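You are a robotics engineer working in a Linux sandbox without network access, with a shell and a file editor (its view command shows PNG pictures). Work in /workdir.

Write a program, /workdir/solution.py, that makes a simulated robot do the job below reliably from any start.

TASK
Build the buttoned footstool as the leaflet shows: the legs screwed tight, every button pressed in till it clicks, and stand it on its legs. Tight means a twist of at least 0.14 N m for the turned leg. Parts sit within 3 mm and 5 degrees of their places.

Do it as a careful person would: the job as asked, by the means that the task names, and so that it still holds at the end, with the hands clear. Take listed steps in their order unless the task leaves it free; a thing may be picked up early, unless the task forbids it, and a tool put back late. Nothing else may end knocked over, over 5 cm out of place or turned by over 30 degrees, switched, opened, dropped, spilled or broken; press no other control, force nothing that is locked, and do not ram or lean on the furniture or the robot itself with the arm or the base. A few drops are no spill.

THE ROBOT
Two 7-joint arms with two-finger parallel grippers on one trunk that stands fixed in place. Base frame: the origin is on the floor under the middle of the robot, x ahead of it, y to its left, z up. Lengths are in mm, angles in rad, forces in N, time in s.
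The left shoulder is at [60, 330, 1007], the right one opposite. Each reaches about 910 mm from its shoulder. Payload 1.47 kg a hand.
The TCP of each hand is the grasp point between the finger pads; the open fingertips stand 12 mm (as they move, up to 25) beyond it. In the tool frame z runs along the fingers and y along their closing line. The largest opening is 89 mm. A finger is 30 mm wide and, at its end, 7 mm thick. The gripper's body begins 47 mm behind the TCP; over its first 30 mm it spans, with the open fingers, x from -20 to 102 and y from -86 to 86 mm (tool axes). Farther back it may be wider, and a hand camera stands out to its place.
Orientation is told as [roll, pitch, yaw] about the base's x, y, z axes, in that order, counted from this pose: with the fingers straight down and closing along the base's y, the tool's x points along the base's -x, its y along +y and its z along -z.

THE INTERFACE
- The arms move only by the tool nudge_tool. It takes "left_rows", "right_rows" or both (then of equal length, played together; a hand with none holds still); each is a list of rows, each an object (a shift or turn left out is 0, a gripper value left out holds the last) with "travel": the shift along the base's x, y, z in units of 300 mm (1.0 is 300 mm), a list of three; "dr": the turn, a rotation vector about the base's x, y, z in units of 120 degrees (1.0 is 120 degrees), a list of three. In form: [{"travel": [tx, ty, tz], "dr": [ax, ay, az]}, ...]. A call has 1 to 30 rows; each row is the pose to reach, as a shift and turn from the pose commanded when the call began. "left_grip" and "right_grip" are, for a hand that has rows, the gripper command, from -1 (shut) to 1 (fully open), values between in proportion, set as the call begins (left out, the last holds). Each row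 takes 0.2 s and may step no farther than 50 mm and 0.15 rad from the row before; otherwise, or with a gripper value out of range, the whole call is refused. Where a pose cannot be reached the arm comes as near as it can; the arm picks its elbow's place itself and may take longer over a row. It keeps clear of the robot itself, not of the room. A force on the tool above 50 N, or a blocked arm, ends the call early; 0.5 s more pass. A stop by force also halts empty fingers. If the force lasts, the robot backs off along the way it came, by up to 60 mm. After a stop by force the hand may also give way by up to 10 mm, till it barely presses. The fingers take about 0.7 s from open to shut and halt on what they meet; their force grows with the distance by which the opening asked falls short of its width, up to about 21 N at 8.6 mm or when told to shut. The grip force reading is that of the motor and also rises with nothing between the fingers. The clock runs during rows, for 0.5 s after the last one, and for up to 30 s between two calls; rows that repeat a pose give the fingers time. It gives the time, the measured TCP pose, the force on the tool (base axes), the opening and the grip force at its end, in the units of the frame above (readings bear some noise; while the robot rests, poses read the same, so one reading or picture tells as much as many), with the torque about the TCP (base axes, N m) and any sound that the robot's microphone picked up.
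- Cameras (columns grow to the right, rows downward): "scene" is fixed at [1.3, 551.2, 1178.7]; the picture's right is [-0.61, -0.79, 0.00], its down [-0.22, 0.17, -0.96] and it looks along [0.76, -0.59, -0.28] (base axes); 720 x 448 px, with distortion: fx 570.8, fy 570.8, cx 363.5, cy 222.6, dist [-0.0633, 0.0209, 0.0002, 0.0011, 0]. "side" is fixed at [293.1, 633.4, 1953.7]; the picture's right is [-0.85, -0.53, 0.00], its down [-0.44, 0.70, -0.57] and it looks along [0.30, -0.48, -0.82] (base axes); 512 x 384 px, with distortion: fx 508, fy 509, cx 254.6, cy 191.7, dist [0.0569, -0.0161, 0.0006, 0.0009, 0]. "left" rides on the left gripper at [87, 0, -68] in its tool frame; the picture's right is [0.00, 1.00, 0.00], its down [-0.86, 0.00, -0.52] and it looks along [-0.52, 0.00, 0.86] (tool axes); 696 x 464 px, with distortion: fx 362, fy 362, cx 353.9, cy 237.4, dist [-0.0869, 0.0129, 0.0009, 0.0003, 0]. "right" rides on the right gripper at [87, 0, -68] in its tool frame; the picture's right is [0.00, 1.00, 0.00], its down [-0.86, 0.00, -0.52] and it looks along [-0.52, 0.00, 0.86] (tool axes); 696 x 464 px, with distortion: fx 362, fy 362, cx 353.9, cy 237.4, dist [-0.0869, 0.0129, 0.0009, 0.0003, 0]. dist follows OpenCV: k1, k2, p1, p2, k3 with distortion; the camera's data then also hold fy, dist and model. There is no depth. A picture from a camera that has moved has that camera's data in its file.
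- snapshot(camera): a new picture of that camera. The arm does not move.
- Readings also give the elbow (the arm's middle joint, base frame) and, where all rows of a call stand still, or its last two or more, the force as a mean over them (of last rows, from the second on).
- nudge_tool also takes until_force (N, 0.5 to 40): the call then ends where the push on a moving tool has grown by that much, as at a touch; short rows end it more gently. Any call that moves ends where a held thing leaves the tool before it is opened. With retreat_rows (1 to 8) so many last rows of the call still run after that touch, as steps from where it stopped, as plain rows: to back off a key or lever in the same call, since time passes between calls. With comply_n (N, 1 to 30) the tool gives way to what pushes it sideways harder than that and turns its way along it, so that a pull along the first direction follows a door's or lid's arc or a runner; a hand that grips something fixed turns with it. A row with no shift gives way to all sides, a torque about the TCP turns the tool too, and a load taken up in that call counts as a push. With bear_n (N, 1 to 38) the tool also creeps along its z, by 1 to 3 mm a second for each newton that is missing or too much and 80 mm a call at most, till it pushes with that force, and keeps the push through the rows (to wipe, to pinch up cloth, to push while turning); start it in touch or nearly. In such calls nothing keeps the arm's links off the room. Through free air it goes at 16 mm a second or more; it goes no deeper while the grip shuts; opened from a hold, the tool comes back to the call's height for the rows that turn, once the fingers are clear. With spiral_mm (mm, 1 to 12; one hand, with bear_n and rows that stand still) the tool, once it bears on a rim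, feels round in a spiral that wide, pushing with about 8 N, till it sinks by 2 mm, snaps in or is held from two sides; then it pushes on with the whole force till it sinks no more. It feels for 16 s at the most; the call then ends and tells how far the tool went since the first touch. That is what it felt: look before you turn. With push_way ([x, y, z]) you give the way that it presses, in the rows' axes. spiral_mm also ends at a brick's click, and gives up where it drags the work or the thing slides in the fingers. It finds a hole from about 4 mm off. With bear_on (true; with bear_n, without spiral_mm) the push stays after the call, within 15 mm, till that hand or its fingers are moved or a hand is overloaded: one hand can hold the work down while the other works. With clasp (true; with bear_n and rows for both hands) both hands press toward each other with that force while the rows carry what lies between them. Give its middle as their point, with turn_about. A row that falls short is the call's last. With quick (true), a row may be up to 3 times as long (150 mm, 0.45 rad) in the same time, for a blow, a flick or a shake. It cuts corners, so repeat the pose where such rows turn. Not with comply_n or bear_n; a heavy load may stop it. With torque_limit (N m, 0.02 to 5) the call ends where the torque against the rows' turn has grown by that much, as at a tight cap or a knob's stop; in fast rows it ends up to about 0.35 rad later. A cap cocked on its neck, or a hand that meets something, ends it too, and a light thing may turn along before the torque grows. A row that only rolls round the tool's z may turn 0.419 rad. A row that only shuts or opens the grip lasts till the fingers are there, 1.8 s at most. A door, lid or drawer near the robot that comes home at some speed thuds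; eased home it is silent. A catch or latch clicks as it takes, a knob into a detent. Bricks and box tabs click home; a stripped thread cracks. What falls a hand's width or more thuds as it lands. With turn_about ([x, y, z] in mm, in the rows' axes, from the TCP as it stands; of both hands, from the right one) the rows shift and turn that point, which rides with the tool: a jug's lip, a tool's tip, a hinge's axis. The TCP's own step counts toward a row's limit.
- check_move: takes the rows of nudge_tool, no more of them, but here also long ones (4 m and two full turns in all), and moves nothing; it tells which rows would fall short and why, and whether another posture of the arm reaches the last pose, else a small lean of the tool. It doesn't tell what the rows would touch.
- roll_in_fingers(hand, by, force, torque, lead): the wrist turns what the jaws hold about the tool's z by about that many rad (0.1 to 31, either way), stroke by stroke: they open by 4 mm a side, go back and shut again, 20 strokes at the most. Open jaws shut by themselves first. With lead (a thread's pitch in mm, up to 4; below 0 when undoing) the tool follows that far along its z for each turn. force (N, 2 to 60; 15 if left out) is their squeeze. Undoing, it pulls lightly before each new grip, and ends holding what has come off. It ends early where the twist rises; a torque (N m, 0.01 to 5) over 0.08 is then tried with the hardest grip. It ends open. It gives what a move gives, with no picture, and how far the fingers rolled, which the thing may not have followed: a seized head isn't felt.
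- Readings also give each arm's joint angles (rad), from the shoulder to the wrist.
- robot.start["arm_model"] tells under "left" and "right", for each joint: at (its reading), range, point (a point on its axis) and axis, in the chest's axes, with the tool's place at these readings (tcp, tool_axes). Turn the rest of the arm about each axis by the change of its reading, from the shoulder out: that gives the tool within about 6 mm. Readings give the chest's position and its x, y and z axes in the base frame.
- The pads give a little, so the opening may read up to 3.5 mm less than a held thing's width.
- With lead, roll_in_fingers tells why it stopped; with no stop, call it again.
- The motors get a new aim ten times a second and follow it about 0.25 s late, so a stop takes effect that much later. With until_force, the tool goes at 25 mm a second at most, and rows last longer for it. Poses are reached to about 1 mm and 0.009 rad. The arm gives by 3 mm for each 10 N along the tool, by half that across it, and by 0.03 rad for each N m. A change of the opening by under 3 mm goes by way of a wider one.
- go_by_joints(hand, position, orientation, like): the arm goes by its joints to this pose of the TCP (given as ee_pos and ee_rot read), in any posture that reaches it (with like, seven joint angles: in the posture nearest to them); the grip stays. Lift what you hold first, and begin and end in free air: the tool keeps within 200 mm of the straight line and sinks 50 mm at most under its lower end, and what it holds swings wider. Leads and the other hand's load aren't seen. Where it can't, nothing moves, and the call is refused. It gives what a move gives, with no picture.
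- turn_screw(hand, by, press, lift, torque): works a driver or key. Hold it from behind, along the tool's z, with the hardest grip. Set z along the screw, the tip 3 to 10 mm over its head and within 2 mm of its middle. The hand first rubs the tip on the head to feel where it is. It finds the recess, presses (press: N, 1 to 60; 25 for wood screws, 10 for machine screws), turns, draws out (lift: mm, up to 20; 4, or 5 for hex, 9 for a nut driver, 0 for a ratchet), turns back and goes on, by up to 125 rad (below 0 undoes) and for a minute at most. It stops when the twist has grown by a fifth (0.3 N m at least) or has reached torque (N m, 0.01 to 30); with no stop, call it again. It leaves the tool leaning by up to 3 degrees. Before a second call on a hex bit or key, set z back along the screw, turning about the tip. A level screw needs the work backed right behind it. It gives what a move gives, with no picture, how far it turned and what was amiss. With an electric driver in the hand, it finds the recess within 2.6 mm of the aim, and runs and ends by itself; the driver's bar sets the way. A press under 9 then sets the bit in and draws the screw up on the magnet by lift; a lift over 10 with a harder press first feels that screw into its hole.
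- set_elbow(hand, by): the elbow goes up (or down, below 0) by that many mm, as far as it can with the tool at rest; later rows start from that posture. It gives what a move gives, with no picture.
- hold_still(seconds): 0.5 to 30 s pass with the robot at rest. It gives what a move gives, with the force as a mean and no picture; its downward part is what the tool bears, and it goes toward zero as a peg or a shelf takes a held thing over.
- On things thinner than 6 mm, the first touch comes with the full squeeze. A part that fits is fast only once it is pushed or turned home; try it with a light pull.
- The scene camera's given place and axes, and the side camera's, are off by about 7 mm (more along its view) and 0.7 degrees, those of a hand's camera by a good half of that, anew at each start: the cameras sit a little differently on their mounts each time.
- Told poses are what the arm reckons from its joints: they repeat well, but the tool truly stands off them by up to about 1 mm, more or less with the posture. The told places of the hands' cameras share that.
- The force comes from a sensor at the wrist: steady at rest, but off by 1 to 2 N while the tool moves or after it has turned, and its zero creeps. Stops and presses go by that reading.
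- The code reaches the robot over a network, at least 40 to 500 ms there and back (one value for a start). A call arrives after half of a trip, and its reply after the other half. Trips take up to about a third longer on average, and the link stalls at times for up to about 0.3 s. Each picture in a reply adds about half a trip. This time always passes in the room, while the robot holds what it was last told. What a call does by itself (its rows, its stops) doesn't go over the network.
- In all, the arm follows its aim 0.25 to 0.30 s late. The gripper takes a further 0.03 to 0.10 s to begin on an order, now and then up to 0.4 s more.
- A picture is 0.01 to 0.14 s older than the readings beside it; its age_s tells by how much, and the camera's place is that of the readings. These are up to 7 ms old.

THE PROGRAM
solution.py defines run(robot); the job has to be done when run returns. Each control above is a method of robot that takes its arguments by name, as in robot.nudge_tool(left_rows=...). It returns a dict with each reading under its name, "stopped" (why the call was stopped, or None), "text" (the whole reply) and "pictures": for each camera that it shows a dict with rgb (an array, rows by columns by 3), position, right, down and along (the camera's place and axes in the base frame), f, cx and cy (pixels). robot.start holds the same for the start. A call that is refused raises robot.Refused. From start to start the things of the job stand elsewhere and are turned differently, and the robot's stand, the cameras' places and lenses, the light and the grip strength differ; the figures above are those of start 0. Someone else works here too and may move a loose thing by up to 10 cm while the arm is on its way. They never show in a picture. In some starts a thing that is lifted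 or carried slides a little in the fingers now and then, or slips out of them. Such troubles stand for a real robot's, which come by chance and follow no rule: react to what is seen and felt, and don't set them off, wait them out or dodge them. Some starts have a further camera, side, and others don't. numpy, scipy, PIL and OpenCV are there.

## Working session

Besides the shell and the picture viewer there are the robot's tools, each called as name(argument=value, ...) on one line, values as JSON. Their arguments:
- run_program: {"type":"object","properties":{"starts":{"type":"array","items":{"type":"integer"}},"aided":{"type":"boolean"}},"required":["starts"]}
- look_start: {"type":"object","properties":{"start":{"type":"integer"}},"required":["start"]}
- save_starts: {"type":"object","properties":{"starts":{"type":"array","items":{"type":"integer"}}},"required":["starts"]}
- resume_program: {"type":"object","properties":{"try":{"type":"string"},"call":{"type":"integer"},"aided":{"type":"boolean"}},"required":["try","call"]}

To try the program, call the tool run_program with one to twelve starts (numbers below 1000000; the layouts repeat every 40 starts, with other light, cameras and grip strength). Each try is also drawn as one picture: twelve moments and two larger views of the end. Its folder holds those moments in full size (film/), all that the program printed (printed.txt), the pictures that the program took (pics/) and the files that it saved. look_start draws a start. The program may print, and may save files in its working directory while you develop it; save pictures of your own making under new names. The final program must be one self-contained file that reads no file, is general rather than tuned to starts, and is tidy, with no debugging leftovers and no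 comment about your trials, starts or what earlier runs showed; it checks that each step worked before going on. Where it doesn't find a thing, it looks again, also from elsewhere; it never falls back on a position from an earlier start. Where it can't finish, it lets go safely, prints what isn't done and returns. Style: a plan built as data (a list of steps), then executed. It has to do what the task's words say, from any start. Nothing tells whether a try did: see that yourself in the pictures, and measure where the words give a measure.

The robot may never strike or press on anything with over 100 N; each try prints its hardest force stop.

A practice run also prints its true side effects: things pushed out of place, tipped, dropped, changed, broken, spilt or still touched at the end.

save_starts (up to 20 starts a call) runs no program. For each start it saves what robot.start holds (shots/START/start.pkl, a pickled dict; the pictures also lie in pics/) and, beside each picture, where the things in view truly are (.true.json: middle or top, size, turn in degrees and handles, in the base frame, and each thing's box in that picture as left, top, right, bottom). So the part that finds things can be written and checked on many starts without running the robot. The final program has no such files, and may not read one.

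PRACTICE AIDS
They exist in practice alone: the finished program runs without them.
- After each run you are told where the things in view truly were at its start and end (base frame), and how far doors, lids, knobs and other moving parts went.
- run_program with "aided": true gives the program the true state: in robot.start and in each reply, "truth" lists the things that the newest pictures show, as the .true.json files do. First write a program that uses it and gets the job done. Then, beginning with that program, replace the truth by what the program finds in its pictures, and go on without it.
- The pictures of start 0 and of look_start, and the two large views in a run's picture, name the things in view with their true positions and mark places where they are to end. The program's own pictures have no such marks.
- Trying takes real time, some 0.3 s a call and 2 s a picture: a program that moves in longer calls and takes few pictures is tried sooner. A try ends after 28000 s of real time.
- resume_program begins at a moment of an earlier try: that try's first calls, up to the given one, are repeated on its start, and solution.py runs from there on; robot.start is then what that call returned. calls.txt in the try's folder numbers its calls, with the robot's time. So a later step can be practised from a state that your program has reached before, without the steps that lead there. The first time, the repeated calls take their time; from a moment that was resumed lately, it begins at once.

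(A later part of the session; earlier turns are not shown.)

run_program(starts=[92,93,94,95,96,97,98,99,81,83,50,47], aided=true)

```text
start 92: the program ran to its end; ended at 1061 s after 472 calls; force stops 0; side effects: none; picture: runs/039_start92/film.png
truly, at the start (base frame, mm): footstool frame middle [730.0, 35.0, 789.0], turned -91.0 degrees; stool pad middle [746.0, 295.0, 799.0], turned -1.0 degrees; turned leg middle [643.0, -247.0, 824.0], turned -91.0 degrees; turned leg middle [645.0, -172.0, 824.0], turned -91.0 degrees; turned leg middle [728.0, -250.0, 824.0], turned -91.0 degrees; turned leg middle [730.0, -175.0, 824.0], turned -91.0 degrees; covered button middle [572.0, 207.0, 794.0], turned -91.0 degrees; covered button middle [571.0, 151.0, 794.0], turned -91.0 degrees; covered button middle [570.0, 95.0, 794.0], turned -91.0 degrees; covered button middle [568.0, 39.0, 794.0], turned -91.0 degrees; covered button middle [567.0, -17.0, 794.0], turned -91.0 degrees; covered button middle [565.0, -73.0, 794.0], turned -91.0 degrees; covered button middle [564.0, -129.0, 794.0], turned -91.0 degrees; grey job board middle [710.0, 36.0, 779.0], turned -91.0 degrees
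truly, at the end (base frame, mm): footstool frame middle [701.0, 0.0, 879.0], turned 89.0 degrees; stool pad middle [701.0, 1.0, 903.0], turned -91.0 degrees; turned leg middle [761.0, -103.0, 821.0], turned -108.0 degrees; turned leg middle [637.0, -101.0, 821.0], turned -152.0 degrees; turned leg middle [765.0, 101.0, 821.0], turned -123.0 degrees; turned leg middle [641.0, 103.0, 821.0], turned 78.0 degrees; covered button middle [703.0, 76.0, 906.0], turned -73.0 degrees; covered button middle [701.0, 0.0, 906.0], turned -79.0 degrees; covered button middle [700.0, -76.0, 906.0], turned -85.0 degrees; covered button middle [745.0, 37.0, 906.0], turned -78.0 degrees; covered button middle [743.0, -39.0, 906.0], turned -85.0 degrees; covered button middle [659.0, 39.0, 906.0], turned -75.0 degrees; covered button middle [657.0, -37.0, 906.0], turned -79.0 degrees
truly, parts that move: iron heat dial turns from 0 (shut) to 270 (open) degrees: 0 at the start, 0 to 0 on the way, 0 at the end
The footstool is built and stands on its legs.

start 93: the program ran to its end; ended at 976 s after 465 calls; force stops 0; side effects: none; picture: runs/039_start93/film.png
truly, at the start (base frame, mm): footstool frame middle [744.0, 11.0, 789.0], turned -91.0 degrees; stool pad middle [759.0, 271.0, 799.0], turned -1.0 degrees; turned leg middle [659.0, -272.0, 824.0], turned -91.0 degrees; turned leg middle [660.0, -197.0, 824.0], turned -91.0 degrees; turned leg middle [744.0, -274.0, 824.0], turned -91.0 degrees; turned leg middle [745.0, -199.0, 824.0], turned -91.0 degrees; covered button middle [585.0, 181.0, 794.0], turned -91.0 degrees; covered button middle [584.0, 125.0, 794.0], turned -91.0 degrees; covered button middle [583.0, 69.0, 794.0], turned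 -91.0 degrees; covered button middle [582.0, 13.0, 794.0], turned -91.0 degrees; covered button middle [581.0, -43.0, 794.0], turned -91.0 degrees; covered button middle [580.0, -99.0, 794.0], turned -91.0 degrees; covered button middle [579.0, -155.0, 794.0], turned -91.0 degrees
truly, at the end (base frame, mm): footstool frame middle [716.0, -25.0, 879.0], turned 89.0 degrees; stool pad middle [716.0, -25.0, 903.0], turned -91.0 degrees; turned leg middle [776.0, -128.0, 821.0], turned -107.0 degrees; turned leg middle [652.0, -126.0, 821.0], turned 179.0 degrees; turned leg middle [780.0, 76.0, 821.0], turned -124.0 degrees; turned leg middle [656.0, 78.0, 821.0], turned 75.0 degrees; covered button middle [717.0, 51.0, 906.0], turned -75.0 degrees; covered button middle [716.0, -25.0, 906.0], turned -82.0 degrees; covered button middle [714.0, -101.0, 906.0], turned -90.0 degrees; covered button middle [759.0, 12.0, 906.0], turned -82.0 degrees; covered button middle [758.0, -64.0, 906.0], turned -90.0 degrees; covered button middle [673.0, 14.0, 906.0], turned -78.0 degrees; covered button middle [672.0, -62.0, 906.0], turned -83.0 degrees
The footstool is built and stands on its legs.

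start 94: the program ran to its end; ended at 900 s after 466 calls; force stops 0; side effects: none; picture: runs/039_start94/film.png
truly, at the start (base frame, mm): footstool frame middle [735.0, 0.0, 789.0], turned -90.0 degrees; stool pad middle [745.0, 260.0, 799.0], turned 0.0 degrees; turned leg middle [654.0, -285.0, 824.0], turned -90.0 degrees; turned leg middle [654.0, -210.0, 824.0], turned -90.0 degrees; turned leg middle [739.0, -285.0, 824.0], turned -90.0 degrees; turned leg middle [739.0, -210.0, 824.0], turned -90.0 degrees; covered button middle [573.0, 167.0, 794.0], turned -90.0 degrees; covered button middle [573.0, 111.0, 794.0], turned -90.0 degrees; covered button middle [573.0, 55.0, 794.0], turned -90.0 degrees; covered button middle [573.0, -1.0, 794.0], turned -90.0 degrees; covered button middle [573.0, -57.0, 794.0], turned -90.0 degrees; covered button middle [573.0, -113.0, 794.0], turned -90.0 degrees; covered button middle [573.0, -169.0, 794.0], turned -90.0 degrees; grey job board middle [715.0, 0.0, 779.0], turned -90.0 degrees
truly, at the end (base frame, mm): footstool frame middle [706.0, -37.0, 879.0], turned 90.0 degrees; stool pad middle [706.0, -36.0, 903.0], turned -90.0 degrees; turned leg middle [769.0, -139.0, 821.0], turned -107.0 degrees; turned leg middle [645.0, -139.0, 821.0], turned 167.0 degrees; turned leg middle [768.0, 65.0, 821.0], turned -123.0 degrees; turned leg middle [644.0, 65.0, 821.0], turned 80.0 degrees; covered button middle [706.0, 39.0, 906.0], turned -76.0 degrees; covered button middle [706.0, -37.0, 906.0], turned -82.0 degrees; covered button middle [707.0, -113.0, 906.0], turned -88.0 degrees; covered button middle [749.0, 1.0, 906.0], turned -85.0 degrees; covered button middle [750.0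, -75.0, 906.0], turned -88.0 degrees; covered button middle [663.0, 1.0, 906.0], turned -79.0 degrees; covered button middle [664.0, -75.0, 906.0], turned -85.0 degrees; grey job board middle [715.0, 0.0, 779.0], turned -90.0 degrees
The footstool is built and stands on its legs.

start 95: the program ran to its end; ended at 883 s after 476 calls; force stops 0; side effects: none; picture: runs/039_start95/film.png
truly, at the start (base frame, mm): footstool frame middle [746.0, -34.0, 789.0], turned -93.0 degrees; stool pad middle [770.0, 225.0, 799.0], turned -3.0 degrees; turned leg middle [651.0, -314.0, 824.0], turned -93.0 degrees; turned leg middle [655.0, -239.0, 824.0], turned -93.0 degrees; turned leg middle [736.0, -319.0, 824.0], turned -93.0 degrees; turned leg middle [740.0, -244.0, 824.0], turned -93.0 degrees; covered button middle [594.0, 142.0, 794.0], turned -93.0 degrees; covered button middle [591.0, 86.0, 794.0], turned -93.0 degrees; covered button middle [588.0, 30.0, 794.0], turned -93.0 degrees; covered button middle [585.0, -26.0, 794.0], turned -93.0 degrees; covered button middle [582.0, -82.0, 794.0], turned -93.0 degrees; covered button middle [579.0, -138.0, 794.0], turned -93.0 degrees; covered button middle [576.0, -194.0, 794.0], turned -93.0 degrees
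truly, at the end (base frame, mm): footstool frame middle [717.0, -69.0, 879.0], turned 87.0 degrees; stool pad middle [717.0, -68.0, 903.0], turned -93.0 degrees; turned leg middle [774.0, -174.0, 821.0], turned -110.0 degrees; turned leg middle [650.0, -168.0, 821.0], turned 157.0 degrees; turned leg middle [784.0, 30.0, 821.0], turned -126.0 degrees; turned leg middle [660.0, 36.0, 821.0], turned 75.0 degrees; covered button middle [720.0, 7.0, 906.0], turned -79.0 degrees; covered button middle [717.0, -69.0, 906.0], turned -84.0 degrees; covered button middle [713.0, -145.0, 906.0], turned -90.0 degrees; covered button middle [762.0, -33.0, 906.0], turned -82.0 degrees; covered button middle [758.0, -109.0, 906.0], turned -90.0 degrees; covered button middle [676.0, -29.0, 906.0], turned -81.0 degrees; covered button middle [672.0, -105.0, 906.0], turned -85.0 degrees; grey job board middle [726.0, -33.0, 779.0], turned -93.0 degrees
The footstool is built and stands on its legs.

start 96: the program ran to its end; ended at 898 s after 466 calls; force stops 0; side effects: none; picture: runs/039_start96/film.png
truly, at the start (base frame, mm): footstool frame middle [750.0, 8.0, 789.0], turned -91.0 degrees; stool pad middle [765.0, 268.0, 799.0], turned -1.0 degrees; turned leg middle [665.0, -275.0, 824.0], turned -91.0 degrees; turned leg middle [666.0, -200.0, 824.0], turned -91.0 degrees; turned leg middle [750.0, -277.0, 824.0], turned -91.0 degrees; turned leg middle [751.0, -202.0, 824.0], turned -91.0 degrees; covered button middle [591.0, 178.0, 794.0], turned -91.0 degrees; covered button middle [590.0, 122.0, 794.0], turned -91.0 degrees; covered button middle [589.0, 66.0, 794.0], turned -91.0 degrees; covered button middle [588.0, 10.0, 794.0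], turned -91.0 degrees; covered button middle [587.0, -46.0, 794.0], turned -91.0 degrees; covered button middle [586.0, -102.0, 794.0], turned -91.0 degrees; covered button middle [585.0, -158.0, 794.0], turned -91.0 degrees
truly, at the end (base frame, mm): footstool frame middle [720.0, -27.0, 879.0], turned 89.0 degrees; stool pad middle [721.0, -26.0, 903.0], turned -91.0 degrees; turned leg middle [780.0, -130.0, 821.0], turned -109.0 degrees; turned leg middle [656.0, -127.0, 821.0], turned 166.0 degrees; turned leg middle [785.0, 74.0, 821.0], turned -123.0 degrees; turned leg middle [661.0, 77.0, 821.0], turned 78.0 degrees; covered button middle [722.0, 49.0, 906.0], turned -76.0 degrees; covered button middle [720.0, -27.0, 906.0], turned -82.0 degrees; covered button middle [718.0, -103.0, 906.0], turned -89.0 degrees; covered button middle [764.0, 10.0, 906.0], turned -80.0 degrees; covered button middle [762.0, -66.0, 906.0], turned -87.0 degrees; covered button middle [678.0, 13.0, 906.0], turned -76.0 degrees; covered button middle [676.0, -63.0, 906.0], turned -84.0 degrees
The footstool is built and stands on its legs.

start 97: the program ran to its end; ended at 1032 s after 578 calls; force stops 0; side effects: none; picture: runs/039_start97/film.png
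truly, at the start (base frame, mm): footstool frame middle [736.0, -23.0, 789.0], turned -93.0 degrees; stool pad middle [758.0, 236.0, 799.0], turned -3.0 degrees; turned leg middle [644.0, -304.0, 824.0], turned -93.0 degrees; turned leg middle [647.0, -229.0, 824.0], turned -93.0 degrees; turned leg middle [729.0, -308.0, 824.0], turned -93.0 degrees; turned leg middle [732.0, -233.0, 824.0], turned -93.0 degrees; covered button middle [582.0, 151.0, 794.0], turned -93.0 degrees; covered button middle [580.0, 95.0, 794.0], turned -93.0 degrees; covered button middle [577.0, 39.0, 794.0], turned -93.0 degrees; covered button middle [575.0, -16.0, 794.0], turned -93.0 degrees; covered button middle [572.0, -72.0, 794.0], turned -93.0 degrees; covered button middle [570.0, -128.0, 794.0], turned -93.0 degrees; covered button middle [567.0, -184.0, 794.0], turned -93.0 degrees
truly, at the end (base frame, mm): footstool frame middle [706.0, -57.0, 879.0], turned 87.0 degrees; stool pad middle [706.0, -57.0, 903.0], turned -93.0 degrees; turned leg middle [763.0, -162.0, 821.0], turned -114.0 degrees; turned leg middle [639.0, -156.0, 821.0], turned 162.0 degrees; turned leg middle [773.0, 41.0, 821.0], turned -125.0 degrees; turned leg middle [649.0, 47.0, 821.0], turned 75.0 degrees; covered button middle [710.0, 18.0, 906.0], turned -78.0 degrees; covered button middle [706.0, -57.0, 906.0], turned -85.0 degrees; covered button middle [703.0, -133.0, 906.0], turned -88.0 degrees; covered button middle [751.0, -22.0, 906.0], turned -84.0 degrees; covered button middle [563.0, -72.0, 814.0], turned -74.0 degrees; covered button middle [747.0, -97.0, 906.0], turned -88.0 degrees; covered button middle [665.0, -17.0, 906.0], turned -83.0 degrees; grey job board middle [717.0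, -22.0, 779.0], turned -93.0 degrees
Trouble with 'set the far right button in': stopped in row 10 (right hand): the held thing left the tool; the commanded pose is now the measured one
Trouble with 'set the near right button in': no further button was found
Trouble with 'set the near right button in': no further button was found
Trouble with 'set the near right button in': no further button was found
Trouble with 'set the near right button in': no further button was found
Trouble with 'set the near right button in': no further button was found
Not done: set the near right button in; press the near right button in; look the stool over

start 98: the program ran to its end; ended at 1007 s after 511 calls; force stops 0; side effects: none; picture: runs/039_start98/film.png
truly, at the start (base frame, mm): footstool frame middle [752.0, -14.0, 789.0], turned -90.0 degrees; stool pad middle [763.0, 246.0, 799.0], turned 0.0 degrees; turned leg middle [670.0, -299.0, 824.0], turned -90.0 degrees; turned leg middle [671.0, -224.0, 824.0], turned -90.0 degrees; turned leg middle [755.0, -299.0, 824.0], turned -90.0 degrees; turned leg middle [756.0, -224.0, 824.0], turned -90.0 degrees; covered button middle [591.0, 154.0, 794.0], turned -90.0 degrees; covered button middle [591.0, 98.0, 794.0], turned -90.0 degrees; covered button middle [591.0, 42.0, 794.0], turned -90.0 degrees; covered button middle [590.0, -14.0, 794.0], turned -90.0 degrees; covered button middle [590.0, -70.0, 794.0], turned -90.0 degrees; covered button middle [590.0, -126.0, 794.0], turned -90.0 degrees; covered button middle [589.0, -182.0, 794.0], turned -90.0 degrees
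truly, at the end (base frame, mm): footstool frame middle [723.0, -49.0, 879.0], turned 90.0 degrees; stool pad middle [723.0, -48.0, 903.0], turned -90.0 degrees; turned leg middle [784.0, -152.0, 821.0], turned -107.0 degrees; turned leg middle [660.0, -151.0, 821.0], turned 162.0 degrees; turned leg middle [786.0, 52.0, 821.0], turned -118.0 degrees; turned leg middle [662.0, 53.0, 821.0], turned 79.0 degrees; covered button middle [723.0, 27.0, 906.0], turned -77.0 degrees; covered button middle [723.0, -49.0, 906.0], turned -84.0 degrees; covered button middle [722.0, -125.0, 906.0], turned -95.0 degrees; covered button middle [766.0, -12.0, 906.0], turned -80.0 degrees; covered button middle [766.0, -88.0, 906.0], turned -92.0 degrees; covered button middle [680.0, -11.0, 906.0], turned -78.0 degrees; covered button middle [680.0, -87.0, 906.0], turned -86.0 degrees; grey job board middle [732.0, -14.0, 779.0], turned -90.0 degrees
Trouble with 'set the third leg in': stopped in row 1 (right hand): the held thing left the tool; the commanded pose is now the measured one
The footstool is built and stands on its legs.

start 99: the program ran to its end; ended at 1078 s after 512 calls; force stops 0; side effects: none; picture: runs/039_start99/film.png
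truly, at the start (base frame, mm): footstool frame middle [729.0, -6.0, 789.0], turned -88.0 degrees; stool pad middle [730.0, 255.0, 799.0], turned 2.0 degrees; turned leg middle [660.0, -293.0, 824.0], turned -88.0 degrees; turned leg middle [657.0, -218.0, 824.0], turned -88.0 degrees; turned leg middle [745.0, -290.0, 824.0], turned -88.0 degrees; turned leg middle [742.0, -215.0, 824.0], turned -88.0 degrees; covered button middle [562.0, 156.0, 794.0], turned -88.0 degrees; covered button middle [564.0, 100.0, 794.0], turned -88.0 degrees; covered button middle [566.0, 44.0, 794.0], turned -88.0 degrees; covered button middle [568.0, -12.0, 794.0], turned -88.0 degrees; covered button middle [570.0, -68.0, 794.0], turned -88.0 degrees; covered button middle [572.0, -124.0, 794.0], turned -88.0 degrees; covered button middle [574.0, -180.0, 794.0], turned -88.0 degrees; grey job board middle [709.0, -6.0, 779.0], turned -88.0 degrees
truly, at the end (base frame, mm): footstool frame middle [703.0, -43.0, 879.0], turned 91.0 degrees; stool pad middle [704.0, -42.0, 903.0], turned -89.0 degrees; turned leg middle [767.0, -143.0, 821.0], turned -106.0 degrees; turned leg middle [643.0, -146.0, 821.0], turned 166.0 degrees; turned leg middle [763.0, 61.0, 821.0], turned -121.0 degrees; turned leg middle [639.0, 58.0, 821.0], turned 81.0 degrees; covered button middle [702.0, 33.0, 906.0], turned -76.0 degrees; covered button middle [703.0, -43.0, 906.0], turned -82.0 degrees; covered button middle [705.0, -119.0, 906.0], turned -88.0 degrees; covered button middle [746.0, -4.0, 906.0], turned -79.0 degrees; covered button middle [747.0, -80.0, 906.0], turned -86.0 degrees; covered button middle [660.0, -5.0, 906.0], turned -72.0 degrees; covered button middle [661.0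, -81.0, 906.0], turned -82.0 degrees; grey job board middle [709.0, -6.0, 779.0], turned -88.0 degrees
Trouble with 'find the parts': not all parts were found
The footstool is built and stands on its legs.

start 81: the program ran to its end; ended at 892 s after 466 calls; force stops 0; side effects: none; picture: runs/039_start81/film.png
truly, at the start (base frame, mm): footstool frame middle [742.0, 9.0, 789.0], turned -90.0 degrees; stool pad middle [751.0, 269.0, 799.0], turned 0.0 degrees; turned leg middle [663.0, -277.0, 824.0], turned -90.0 degrees; turned leg middle [663.0, -202.0, 824.0], turned -90.0 degrees; turned leg middle [748.0, -276.0, 824.0], turned -90.0 degrees; turned leg middle [748.0, -201.0, 824.0], turned -90.0 degrees; covered button middle [580.0, 175.0, 794.0], turned -90.0 degrees; covered button middle [580.0, 119.0, 794.0], turned -90.0 degrees; covered button middle [580.0, 63.0, 794.0], turned -90.0 degrees; covered button middle [580.0, 7.0, 794.0], turned -90.0 degrees; covered button middle [580.0, -49.0, 794.0], turned -90.0 degrees; covered button middle [581.0, -105.0, 794.0], turned -90.0 degrees; covered button middle [581.0, -161.0, 794.0], turned -90.0 degrees; grey job board middle [722.0, 9.0, 779.0], turned -90.0 degrees
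truly, at the end (base frame, mm): footstool frame middle [713.0, -28.0, 879.0], turned 90.0 degrees; stool pad middle [713.0, -27.0, 903.0], turned -90.0 degrees; turned leg middle [775.0, -130.0, 821.0], turned -107.0 degrees; turned leg middle [651.0, -130.0, 821.0], turned 166.0 degrees; turned leg middle [776.0, 74.0, 821.0], turned -124.0 degrees; turned leg middle [652.0, 74.0, 821.0], turned 75.0 degrees; covered button middle [714.0, 48.0, 906.0], turned -77.0 degrees; covered button middle [713.0, -28.0, 906.0], turned -81.0 degrees; covered button middle [713.0, -104.0, 906.0], turned -87.0 degrees; covered button middle [756.0, 10.0, 906.0], turned -81.0 degrees; covered button middle [756.0, -66.0, 906.0], turned -86.0 degrees; covered button middle [670.0, 10.0, 906.0], turned -76.0 degrees; covered button middle [670.0, -66.0, 906.0], turned -83.0 degrees
The footstool is built and stands on its legs.

start 83: the program ran to its end; ended at 669 s after 359 calls; force stops 0; side effects: none; picture: runs/039_start83/film.png
truly, at the start (base frame, mm): footstool frame middle [737.0, -19.0, 789.0], turned -90.0 degrees; stool pad middle [746.0, 242.0, 799.0], turned 0.0 degrees; turned leg middle [659.0, -304.0, 824.0], turned -90.0 degrees; turned leg middle [659.0, -229.0, 824.0], turned -90.0 degrees; turned leg middle [744.0, -303.0, 824.0], turned -90.0 degrees; turned leg middle [744.0, -228.0, 824.0], turned -90.0 degrees; covered button middle [575.0, 148.0, 794.0], turned -90.0 degrees; covered button middle [575.0, 92.0, 794.0], turned -90.0 degrees; covered button middle [575.0, 36.0, 794.0], turned -90.0 degrees; covered button middle [576.0, -20.0, 794.0], turned -90.0 degrees; covered button middle [576.0, -76.0, 794.0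], turned -90.0 degrees; covered button middle [576.0, -132.0, 794.0], turned -90.0 degrees; covered button middle [577.0, -188.0, 794.0], turned -90.0 degrees
truly, at the end (base frame, mm): footstool frame middle [708.0, -13.0, 789.0], turned 92.0 degrees; stool pad middle [741.0, 224.0, 799.0], turned -7.0 degrees; turned leg middle [659.0, -304.0, 824.0], turned -90.0 degrees; turned leg middle [773.0, -113.0, 847.0], turned 19.0 degrees; turned leg middle [745.0, -304.0, 824.0], turned -91.0 degrees; turned leg middle [768.0, 91.0, 847.0], turned 104.0 degrees; covered button middle [575.0, 148.0, 794.0], turned -90.0 degrees; covered button middle [575.0, 92.0, 794.0], turned -90.0 degrees; covered button middle [576.0, 36.0, 794.0], turned -90.0 degrees; covered button middle [576.0, -20.0, 794.0], turned -90.0 degrees; covered button middle [576.0, -76.0, 794.0], turned -90.0 degrees; covered button middle [576.0, -132.0, 794.0], turned -90.0 degrees; covered button middle [577.0, -188.0, 794.0], turned -90.0 degrees; grey job board middle [717.0, -19.0, 779.0], turned -90.0 degrees
Trouble with 'set the third leg in': the stud did not find its socket
Trouble with 'set the third leg in': go_by_joints was refused: it found no way there; nothing moved
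Trouble with 'set the third leg in': go_by_joints was refused: it found no way there; nothing moved
Trouble with 'set the third leg in': go_by_joints was refused: it found no way there; nothing moved
Trouble with 'set the third leg in': go_by_joints was refused: it found no way there; nothing moved
Not done: set the third leg in; screw the third leg tight; set the fourth leg in; screw the fourth leg tight; stand the stool on its legs; lay the pad in; set the middle left button in; press the middle left button in; set the middle button in; press the middle button in; set the middle right button in; press the middle right button in; set the far left button in; press the far left button in; set the far right button in; press the far right button in; set the near left button in; press the near left button in; set the near right button in; press the near right button in; look the stool over

start 50: the program ran to its end; ended at 843 s after 455 calls; force stops 0; side effects: none; picture: runs/039_start50/film.png
truly, at the start (base frame, mm): footstool frame middle [743.0, -7.0, 789.0], turned -93.0 degrees; stool pad middle [767.0, 252.0, 799.0], turned -3.0 degrees; turned leg middle [648.0, -288.0, 824.0], turned -93.0 degrees; turned leg middle [652.0, -213.0, 824.0], turned -93.0 degrees; turned leg middle [732.0, -292.0, 824.0], turned -93.0 degrees; turned leg middle [737.0, -217.0, 824.0], turned -93.0 degrees; covered button middle [591.0, 168.0, 794.0], turned -93.0 degrees; covered button middle [588.0, 112.0, 794.0], turned -93.0 degrees; covered button middle [585.0, 57.0, 794.0], turned -93.0 degrees; covered button middle [582.0, 1.0, 794.0], turned -93.0 degrees; covered button middle [579.0, -55.0, 794.0], turned -93.0 degrees; covered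 button middle [575.0, -111.0, 794.0], turned -93.0 degrees; covered button middle [572.0, -167.0, 794.0], turned -93.0 degrees; grey job board middle [723.0, -6.0, 779.0], turned -93.0 degrees
truly, at the end (base frame, mm): footstool frame middle [712.0, -42.0, 879.0], turned 87.0 degrees; stool pad middle [713.0, -41.0, 903.0], turned -93.0 degrees; turned leg middle [770.0, -146.0, 821.0], turned -109.0 degrees; turned leg middle [646.0, -141.0, 821.0], turned 159.0 degrees; turned leg middle [779.0, 57.0, 821.0], turned -125.0 degrees; turned leg middle [655.0, 63.0, 821.0], turned 71.0 degrees; covered button middle [716.0, 34.0, 906.0], turned -80.0 degrees; covered button middle [712.0, -42.0, 906.0], turned -85.0 degrees; covered button middle [709.0, -118.0, 906.0], turned -91.0 degrees; covered button middle [757.0, -6.0, 906.0], turned -80.0 degrees; covered button middle [754.0, -82.0, 906.0], turned -90.0 degrees; covered button middle [671.0, -2.0, 906.0], turned -77.0 degrees; covered button middle [668.0, -78.0, 906.0], turned -86.0 degrees; grey job board middle [723.0, -6.0, 779.0], turned -93.0 degrees
The footstool is built and stands on its legs.

start 47: the program ran to its end; ended at 1004 s after 471 calls; force stops 0; side effects: none; picture: runs/039_start47/film.png
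truly, at the start (base frame, mm): footstool frame middle [736.0, 17.0, 789.0], turned -91.0 degrees; stool pad middle [753.0, 276.0, 799.0], turned -1.0 degrees; turned leg middle [649.0, -266.0, 824.0], turned -91.0 degrees; turned leg middle [651.0, -191.0, 824.0], turned -91.0 degrees; turned leg middle [734.0, -268.0, 824.0], turned -91.0 degrees; turned leg middle [736.0, -193.0, 824.0], turned -91.0 degrees; covered button middle [579.0, 188.0, 794.0], turned -91.0 degrees; covered button middle [577.0, 132.0, 794.0], turned -91.0 degrees; covered button middle [576.0, 76.0, 794.0], turned -91.0 degrees; covered button middle [574.0, 20.0, 794.0], turned -91.0 degrees; covered button middle [573.0, -36.0, 794.0], turned -91.0 degrees; covered button middle [572.0, -92.0, 794.0], turned -91.0 degrees; covered button middle [570.0, -148.0, 794.0], turned -91.0 degrees
truly, at the end (base frame, mm): footstool frame middle [707.0, -18.0, 879.0], turned 88.0 degrees; stool pad middle [708.0, -17.0, 903.0], turned -92.0 degrees; turned leg middle [766.0, -122.0, 821.0], turned -107.0 degrees; turned leg middle [642.0, -119.0, 821.0], turned 166.0 degrees; turned leg middle [772.0, 82.0, 821.0], turned -123.0 degrees; turned leg middle [648.0, 85.0, 821.0], turned 75.0 degrees; covered button middle [709.0, 58.0, 906.0], turned -75.0 degrees; covered button middle [707.0, -18.0, 906.0], turned -83.0 degrees; covered button middle [705.0, -94.0, 906.0], turned -87.0 degrees; covered button middle [751.0, 18.0, 906.0], turned -78.0 degrees; covered button middle [749.0, -58.0, 906.0], turned -86.0 degrees; covered button middle [665.0, 21.0, 906.0], turned -77.0 degrees; covered button middle [663.0, -55.0, 906.0], turned -81.0 degrees
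The footstool is built and stands on its legs.
```

```bash
cd /workdir; awk '/STEP 7 /{f=1} f' runs/039_start83/log.txt | grep -v TRUE | cut -c1-210 | head -120
```

```text
   # === STEP 7 set the third leg in call 166 t 354.4 cpu 9
167 go_by L t 357.1 [608.9, 126.2, 1012.8] F [2.3, 2.1, -1.7] T [-0.37, 0.23, -0.24] w 31.5 g 0.0 q [0.3, 0.1, -0.0, 2.0, 0.3, 0.6, 1.0] ey 308
168 go_by L t 360.0 [544.7, 199.2, 1036.0] F [5.9, 4.5, -6.5] T [-0.97, 0.43, -0.61] w 31.5 g 0.0 q [0.2, -0.2, -0.1, 2.2, 0.5, 0.7, 2.1] ey 335
169 go_by R t 361.9 [743.0, -301.9, 956.6] F [-0.1, -0.3, 0.2] T [0.04, 0.0, 0.02] w 50.2 g 0.1 q [0.5, 0.6, -0.6, 1.6, 0.4, 0.8, -0.3] ey -261
170 nudge R t 363.4 [742.3, -301.3, 911.9] F [-0.2, -0.5, 0.2] T [0.07, -0.01, 0.02] w 50.2 g 0.0 q [0.5, 0.6, -0.6, 1.6, 0.5, 0.7, -0.3] ey -257
171 snap right
172 nudge R t 365.2 [742.3, -303.0, 867.3] F [-0.2, -0.5, 0.4] T [0.08, -0.01, 0.03] w 50.2 g 0.0 q [0.5, 0.7, -0.5, 1.6, 0.5, 0.6, -0.3] ey -255
173 nudge R t 367.8 [742.3, -302.8, 867.8] F [-0.1, 0.0, 0.7] T [0.06, -0.02, 0.02] w 27.0 g 28.1 q [0.5, 0.7, -0.5, 1.6, 0.5, 0.6, -0.3] ey -255
174 nudge R t 369.9 [742.3, -303.3, 929.9] F [-0.1, -0.3, -0.3] T [0.04, 0.0, 0.02] w 27.0 g 28.0 q [0.5, 0.6, -0.6, 1.6, 0.4, 0.7, -0.3] ey -261
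175 nudge R t 374.2 [639.9, 85.9, 934.6] F [0.0, -0.5, -0.4] T [0.07, -0.01, 0.02] w 27.0 g 27.0 q [0.9, 0.6, -0.4, 1.4, 0.3, 0.7, -0.2] ey -174
176 snap right
177 snap left
   # frame [708.04 -11.24 808.79] moved [0.83 2.1  0.  ] [ 0.    0.   -0.38]
   # in hand [-4.18 -0.45 -0.38] [0.01 0.   1.  ] 1.0
178 nudge R t 376.9 [643.3, 90.8, 935.0] F [0.0, -0.7, -0.2] T [0.09, 0.01, 0.03] w 27.0 g 28.0 q [0.9, 0.6, -0.4, 1.4, 0.3, 0.7, -0.2] ey -172
179 snap right
180 snap left
   # frame [708.06 -11.29 808.79] moved [ 0.02 -0.06  0.  ] [0.   0.   0.02]
   # in hand [0.   0.09 0.29] [ 0.01 -0.    1.  ] 0.99
181 nudge R t 379.6 [642.6, 91.0, 910.1] F [-0.3, -0.7, -0.4] T [0.11, -0.06, 0.03] w 27.0 g 27.6 q [0.9, 0.7, -0.4, 1.5, 0.3, 0.7, -0.2] ey -168
182 nudge R t 381.4 [642.5, 90.1, 904.7] F [0.3, 0.1, 0.3] T [0.02, -0.02, 0.01] w 27.0 g 27.9 q [0.9, 0.7, -0.4, 1.5, 0.3, 0.6, -0.2] ey -167
      ! stopped in row 5 (right hand): touch
   # peck [0. 0. 0.] [ 0.27 -0.47 -0.24]
183 nudge R t 382.7 [642.2, 91.0, 935.2] F [0.5, -0.1, -0.6] T [0.01, 0.06, 0.02] w 27.0 g 27.7 q [0.9, 0.6, -0.4, 1.4, 0.3, 0.7, -0.2] ey -172
184 snap right
185 snap left
   # frame [708.23 -11.12 808.79] moved [0.17 0.18 0.  ] [0. 0. 0.]
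   # in hand [-0.03  0.71 -0.51] [ 0. -0.  1.] 0.99
186 nudge R t 385.4 [642.2, 90.9, 910.2] F [0.5, 0.0, -0.1] T [0.0, 0.08, 0.02] w 27.0 g 28.2 q [0.9, 0.7, -0.4, 1.5, 0.3, 0.7, -0.2] ey -168
187 nudge R t 387.1 [642.7, 91.0, 904.7] F [-0.2, 0.2, -0.4] T [0.02, -0.12, -0.03] w 27.0 g 28.4 q [0.9, 0.7, -0.4, 1.5, 0.3, 0.6, -0.2] ey -168
      ! stopped in row 5 (right hand): touch
   # peck [0. 0. 0.] [-0.11  0.83 -0.75]
188 nudge R t 388.6 [642.5, 90.2, 935.2] F [-0.2, 0.1, -0.8] T [-0.01, -0.04, -0.02] w 27.0 g 28.2 q [0.9, 0.6, -0.4, 1.4, 0.3, 0.7, -0.2] ey -172
189 snap right
190 snap left
   # frame [708.39 -11.36 808.79] moved [ 0.16 -0.25  0.  ] [0.   0.   0.01]
   # in hand [ 0.15 -0.57 -0.14] [-0.  0.  1.] 1.0
191 nudge R t 391.3 [643.6, 90.9, 910.7] F [0.1, -0.1, -0.8] T [0.03, -0.02, 0.0] w 27.0 g 28.1 q [0.9, 0.7, -0.4, 1.4, 0.3, 0.7, -0.2] ey -168
192 nudge R t 393.1 [643.9, 91.4, 904.6] F [0.2, 0.0, 0.2] T [0.01, 0.01, 0.01] w 27.0 g 27.4 q [0.9, 0.7, -0.4, 1.4, 0.3, 0.7, -0.2] ey -167
      ! stopped in row 6 (right hand): touch
   # peck [1.4 0.  0. ] [ 1.71  0.34 -0.97]
193 nudge R t 394.4 [642.1, 89.5, 935.4] F [0.1, 0.1, -0.6] T [-0.03, 0.01, 0.0] w 27.0 g 27.8 q [0.9, 0.6, -0.4, 1.4, 0.3, 0.7, -0.2] ey -175
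194 snap right
195 snap left
   # frame [708.11 -11.28 808.79] moved [-0.28  0.08  0.  ] [0.   0.   0.01]
   # in hand [-0.32  0.12  0.65] [0.01 0.   1.  ] 1.0
196 nudge R t 397.1 [643.0, 90.8, 910.2] F [0.0, -0.4, -0.2] T [0.03, 0.01, 0.03] w 27.0 g 27.7 q [0.9, 0.7, -0.3, 1.5, 0.3, 0.7, -0.2] ey -171
197 nudge R t 398.8 [643.0, 90.9, 904.9] F [0.2, 0.3, 0.0] T [0.02, -0.04, -0.01] w 27.0 g 27.9 q [0.9, 0.7, -0.3, 1.5, 0.3, 0.6, -0.2] ey -170
      ! stopped in row 5 (right hand): touch
   # peck [0.7  1.21 0.  ] [ 0.74  0.54 -0.04]
198 nudge R t 400.1 [641.4, 90.8, 934.5] F [-0.1, 0.5, -0.9] T [-0.05, -0.02, -0.02] w 27.0 g 27.2 q [0.9, 0.6, -0.3, 1.4, 0.3, 0.7, -0.1] ey -175
199 snap right
200 snap left
   # frame [708.15 -11.   808.79] moved [0.04 0.28 0.  ] [ 0.    0.   -0.03]
   # in hand [ 0.05 -0.28 -0.31] [-0. -0.  1.] 0.99
201 nudge R t 402.7 [641.0, 92.3, 909.9] F [-0.1, 0.1, -0.7] T [0.0, 0.0, -0.01] w 27.0 g 28.2 q [0.9, 0.7, -0.3, 1.5, 0.3, 0.7, -0.2] ey -171
202 nudge R t 404.3 [640.9, 92.7, 904.5] F [0.1, 0.0, 0.4] T [0.01, -0.01, -0.01] w 27.0 g 28.2 q [0.9, 0.7, -0.3, 1.5, 0.3, 0.6, -0.2] ey -170
      ! stopped in row 5 (right hand): touch
   # peck [-0.7   1.21  0.  ] [-1.26  1.83 -0.75]
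203 nudge R t 405.6 [642.4, 90.9, 935.2] F [0.1, 0.0, -0.5] T [0.0, 0.0, 0.0] w 27.0 g 27.6 q [0.9, 0.6, -0.3, 1.4, 0.3, 0.7, -0.1] ey -175
204 snap right
205 snap left
   # frame [708.01 -11.21 808.79] moved [-0.14 -0.21  0.  ] [0.   0.   0.02]
   # in hand [-0.01  0.32 -0.4 ] [-0.    0.01  1.  ] 1.0
206 nudge R t 408.5 [641.5, 89.9, 910.5] F [-0.1, 0.2, -0.6] T [-0.01, -0.01, 0.0] w 27.0 g 28.2 q [0.9, 0.7, -0.3, 1.5, 0.3, 0.7, -0.1] ey -172
207 nudge R t 410.4 [641.3, 90.4, 904.7] F [0.1, 0.0, 0.5] T [0.01, -0.01, -0.01] w 27.0 g 27.6 q [0.9, 0.7, -0.3, 1.5, 0.3, 0.6, -0.1] ey -171
      ! stopped in row 6 (right hand): touch
   # peck [-1.4  0.   0. ] [-0.99 -0.95 -0.93]
208 nudge R t 411.7 [641.9, 90.4, 935.0] F [0.1, 0.1, -0.5] T [-0.01, 0.02, -0.01] w 27.0 g 27.9 q [0.9, 0.6, -0.3, 1.4, 0.3, 0.7, -0.1] ey -178
209 snap right
210 snap left
   # frame [708.25 -10.97 808.79] moved [0.24 0.25 0.  ] [0.   0.   0.04]
   # in hand [-0.19  0.03  0.75] [ 0. -0.  1.] 0.99
211 nudge R t 414.5 [641.3, 88.8, 910.2] F [0.0, -0.1, -0.6] T [0.02, 0.0, 0.0] w 27.0 g 28.1 q [0.9, 0.7, -0.3, 1.5, 0.3, 0.6, -0.2] ey -175
212 nudge R t 416.1 [641.6, 88.9, 904.4] F [-0.1, -0.4, 0.2] T [0.0, 0.03, 0.02] w 27.0 g 27.4 q [0.9, 0.7, -0.3, 1.5, 0.3, 0.6, -0.2] ey -174
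      ! stopped in row 5 (right hand): touch
   # peck [-0.7  -1.21  0.  ] [-1.25 -1.91 -0.5 ]
213 nudge R t 417.5 [642.6, 91.0, 934.7] F [0.0, 0.2, -0.3] T [-0.03, 0.01, -0.01] w 27.0 g 28.0 q [0.9, 0.6, -0.3, 1.4, 0.2, 0.7, -0.1] ey -178
214 snap right
215 snap left
   # frame [708.11 -11.06 808.79] moved [-0.15 -0.1   0.  ] [ 0.    0.   -0.05]
   # in hand [-0.15  0.26  0.15] [ 0. -0.  1.] 1.0
216 nudge R t 420.4 [643.1, 89.9, 909.5] F [-0.3, 0.1, -0.1] T [-0.01, -0.03, -0.01] w 27.0 g 28.1 q [0.9, 0.6, -0.3, 1.5, 0.3, 0.6, -0.1] ey -175
217 nudge R t 422.1 [642.7, 89.9, 904.7] F [0.3, 0.1, 0.7] T [0.0, 0.0, 0.02] w 27.0 g 27.9 q [0.9, 0.7, -0.3, 1.5, 0.3, 0.6, -0.1] ey -174
      ! stopped in row 5 (right hand): touch
   # peck [ 0.7  -1.21  0.  ] [ 0.97  0.01 -0.04]
   # TROUBLE Trouble('the stud did not find its socket') ['go', 'set_leg']
218 nudge R t 424.8 [629.4, 88.7, 1039.9] F [0.4, -0.4, -0.8] T [0.05, 0.05, 0.03] w 27.0 g 27.8 q [0.9, 0.5, -0.3, 1.3, 0.2, 0.9, -0.1] ey -197
219 go_by L t 427.3 [518.5, 277.6, 1042.7] F [1.9, 0.9, -0.4] T [-0.17, 0.26, -0.11] w 31.5 g 0.0 q [0.1, -0.2, -0.1, 2.1, 0.3, 1.0, 0.7] ey 334
220 go_by L t 429.8 [470.2, 379.4, 1060.1] F [0.4, -0.1, 0.3] T [0.01, 0.06, -0.01] w 31.5 g 0.0 q [-0.1, -0.2, -0.1, 2.0, -0.0, 1.4, -0.6] ey 332
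221 go_by R t 432.0 [622.7, 1.8, 1044.2] F [0.3, 0.0, -0.2] T [0.03, 0.07, 0.0] w 27.0 g 27.8 q [0.6, 0.5, -0.1, 1.3, 0.1, 1.2, -1.2] ey -231
222 go_by R t 434.2 [600.5, -90.1, 1065.3] F [0.4, -0.9, -0.1] T [0.22, 0.1, -0.03] w 27.0 g 27.9 q [0.4, 0.4, 0.0, 1.2, -0.0, 1.5, -2.4] ey -262
223 snap right
224 go_by R t 436.9 [660.5, 0.1, 1054.9] F [0.4, 0.0, -0.6] T [0.04, 0.06, 0.01] w 27.0 g 27.6 q [0.5, 0.6, -0.0, 1.0, 0.0, 1.3, -1.1] ey -226
225 snap right
226 go_by R t 440.0 [650.1, -30.4, 1054.8] F [0.2, -0.1, -0.5] T [0.0, 0.03, 0.02] w 27.0 g 28.0 q [0.5, 0.3, -0.0, 1.5, -0.1, 0.9, 0.6] ey -260
227 snap right
228 go_by R t 441.6 [679.7, -210.6, 1085.0] F [-0.1, 0.3, -0.9] T [-0.06, -0.02, -0.02] w 27.0 g 27.9 q [0.2, 0.2, -0.0, 1.6, -0.1, 0.9, 0.3] ey -306
229 snap right
230 go_by R t 444.6 [699.8, -160.1, 1054.6] F [0.0, -0.5, -1.0] T [0.08, -0.01, 0.03] w 27.0 g 27.9 q [0.3, 0.4, -0.0, 1.3, 0.0, 1.2, 1.8] ey -285
231 snap right
232 go_by R t 447.2 [593.2, -220.4, 1070.2] F [0.1, -0.1, -0.9] T [-0.01, 0.01, 0.02] w 27.0 g 27.5 q [0.1, 0.1, 0.1, 1.6, 0.0, 1.3, 0.7] ey -315
233 go_by R t 449.4 [469.9, -270.2, 1059.9] F [0.3, 0.0, -1.3] T [-0.02, 0.05, 0.03] w 27.0 g 27.5 q [0.1, -0.2, 0.0, 2.0, 0.0, 1.4, -0.4] ey -329
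234 go_by L t 452.2 [599.9, 89.2, 1064.1] F [6.6, 6.9, -6.1] T [-1.07, 1.0, 0.02] w 31.5 g 0.0 q [0.4, 0.4, 0.1, 1.2, -0.0, 1.5, -2.4] ey 266
235 snap left
236 go_by L t 455.1 [660.0, -0.8, 1055.2] F [2.5, 2.8, -1.1] T [-0.44, 0.35, -0.12] w 31.5 g 0.0 q [0.5, 0.6, -0.1, 1.0, 0.0, 1.3, -1.1] ey 223
237 snap left
238 go_by L t 458.4 [650.4, 29.8, 1055.1] F [1.3, 1.2, 0.9] T [-0.15, 0.24, -0.11] w 31.5 g 0.1 q [0.5, 0.3, -0.0, 1.5, -0.1, 0.9, 0.6] ey 262
239 snap left
240 go_by L t 460.7 [679.8, 208.9, 1085.4] F [0.8, 1.4, 1.5] T [-0.21, 0.22, -0.1] w 31.5 g 0.0 q [0.2, 0.2, 0.0, 1.6, -0.1, 0.9, 0.3] ey 307
241 snap left
242 go_by L t 464.5 [699.9, 160.6, 1055.4] F [3.3, 2.5, -2.2] T [-0.39, 0.4, -0.15] w 31.5 g 0.1 q [0.3, 0.4, -0.0, 1.3, 0.0, 1.2, 1.8] ey 285
243 snap left
244 go_by L t 467.2 [601.7, 291.8, 1071.0] F [0.9, 0.1, 0.6] T [-0.02, 0.15, -0.01] w 31.5 g 0.1 q [0.0, 0.1, 0.0, 1.6, 0.0, 1.3, 0.6] ey 325
245 go_by L t 469.5 [469.7, 379.9, 1060.0] F [0.2, -0.4, 0.9] T [0.06, 0.05, -0.01] w 31.5 g 0.1 q [-0.1, -0.2, -0.0, 2.0, -0.0, 1.4, -0.6] ey 329
   # frame [707.96 -12.66 808.79] moved [-0.15 -1.6   0.  ] [ 0.    0.   -0.02]
   # stock [707.96 -12.66 808.79] [0. 0. 1.] [740.68 225.14 816.38] 1 7
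246 go_by L t 475.9 [657.5, 14.4, 977.5] F [1.5, 1.6, 1.2] T [-0.17, 0.28, -0.16] w 31.5 g 0.0 q [0.5, 0.4, 0.0, 1.7, -0.0, 0.5, 0.0] ey 259
247 snap left
   # frame [707.29 -13.39 808.79] moved [-0.67 -0.73  0.  ] [0.   0.   0.37]
```

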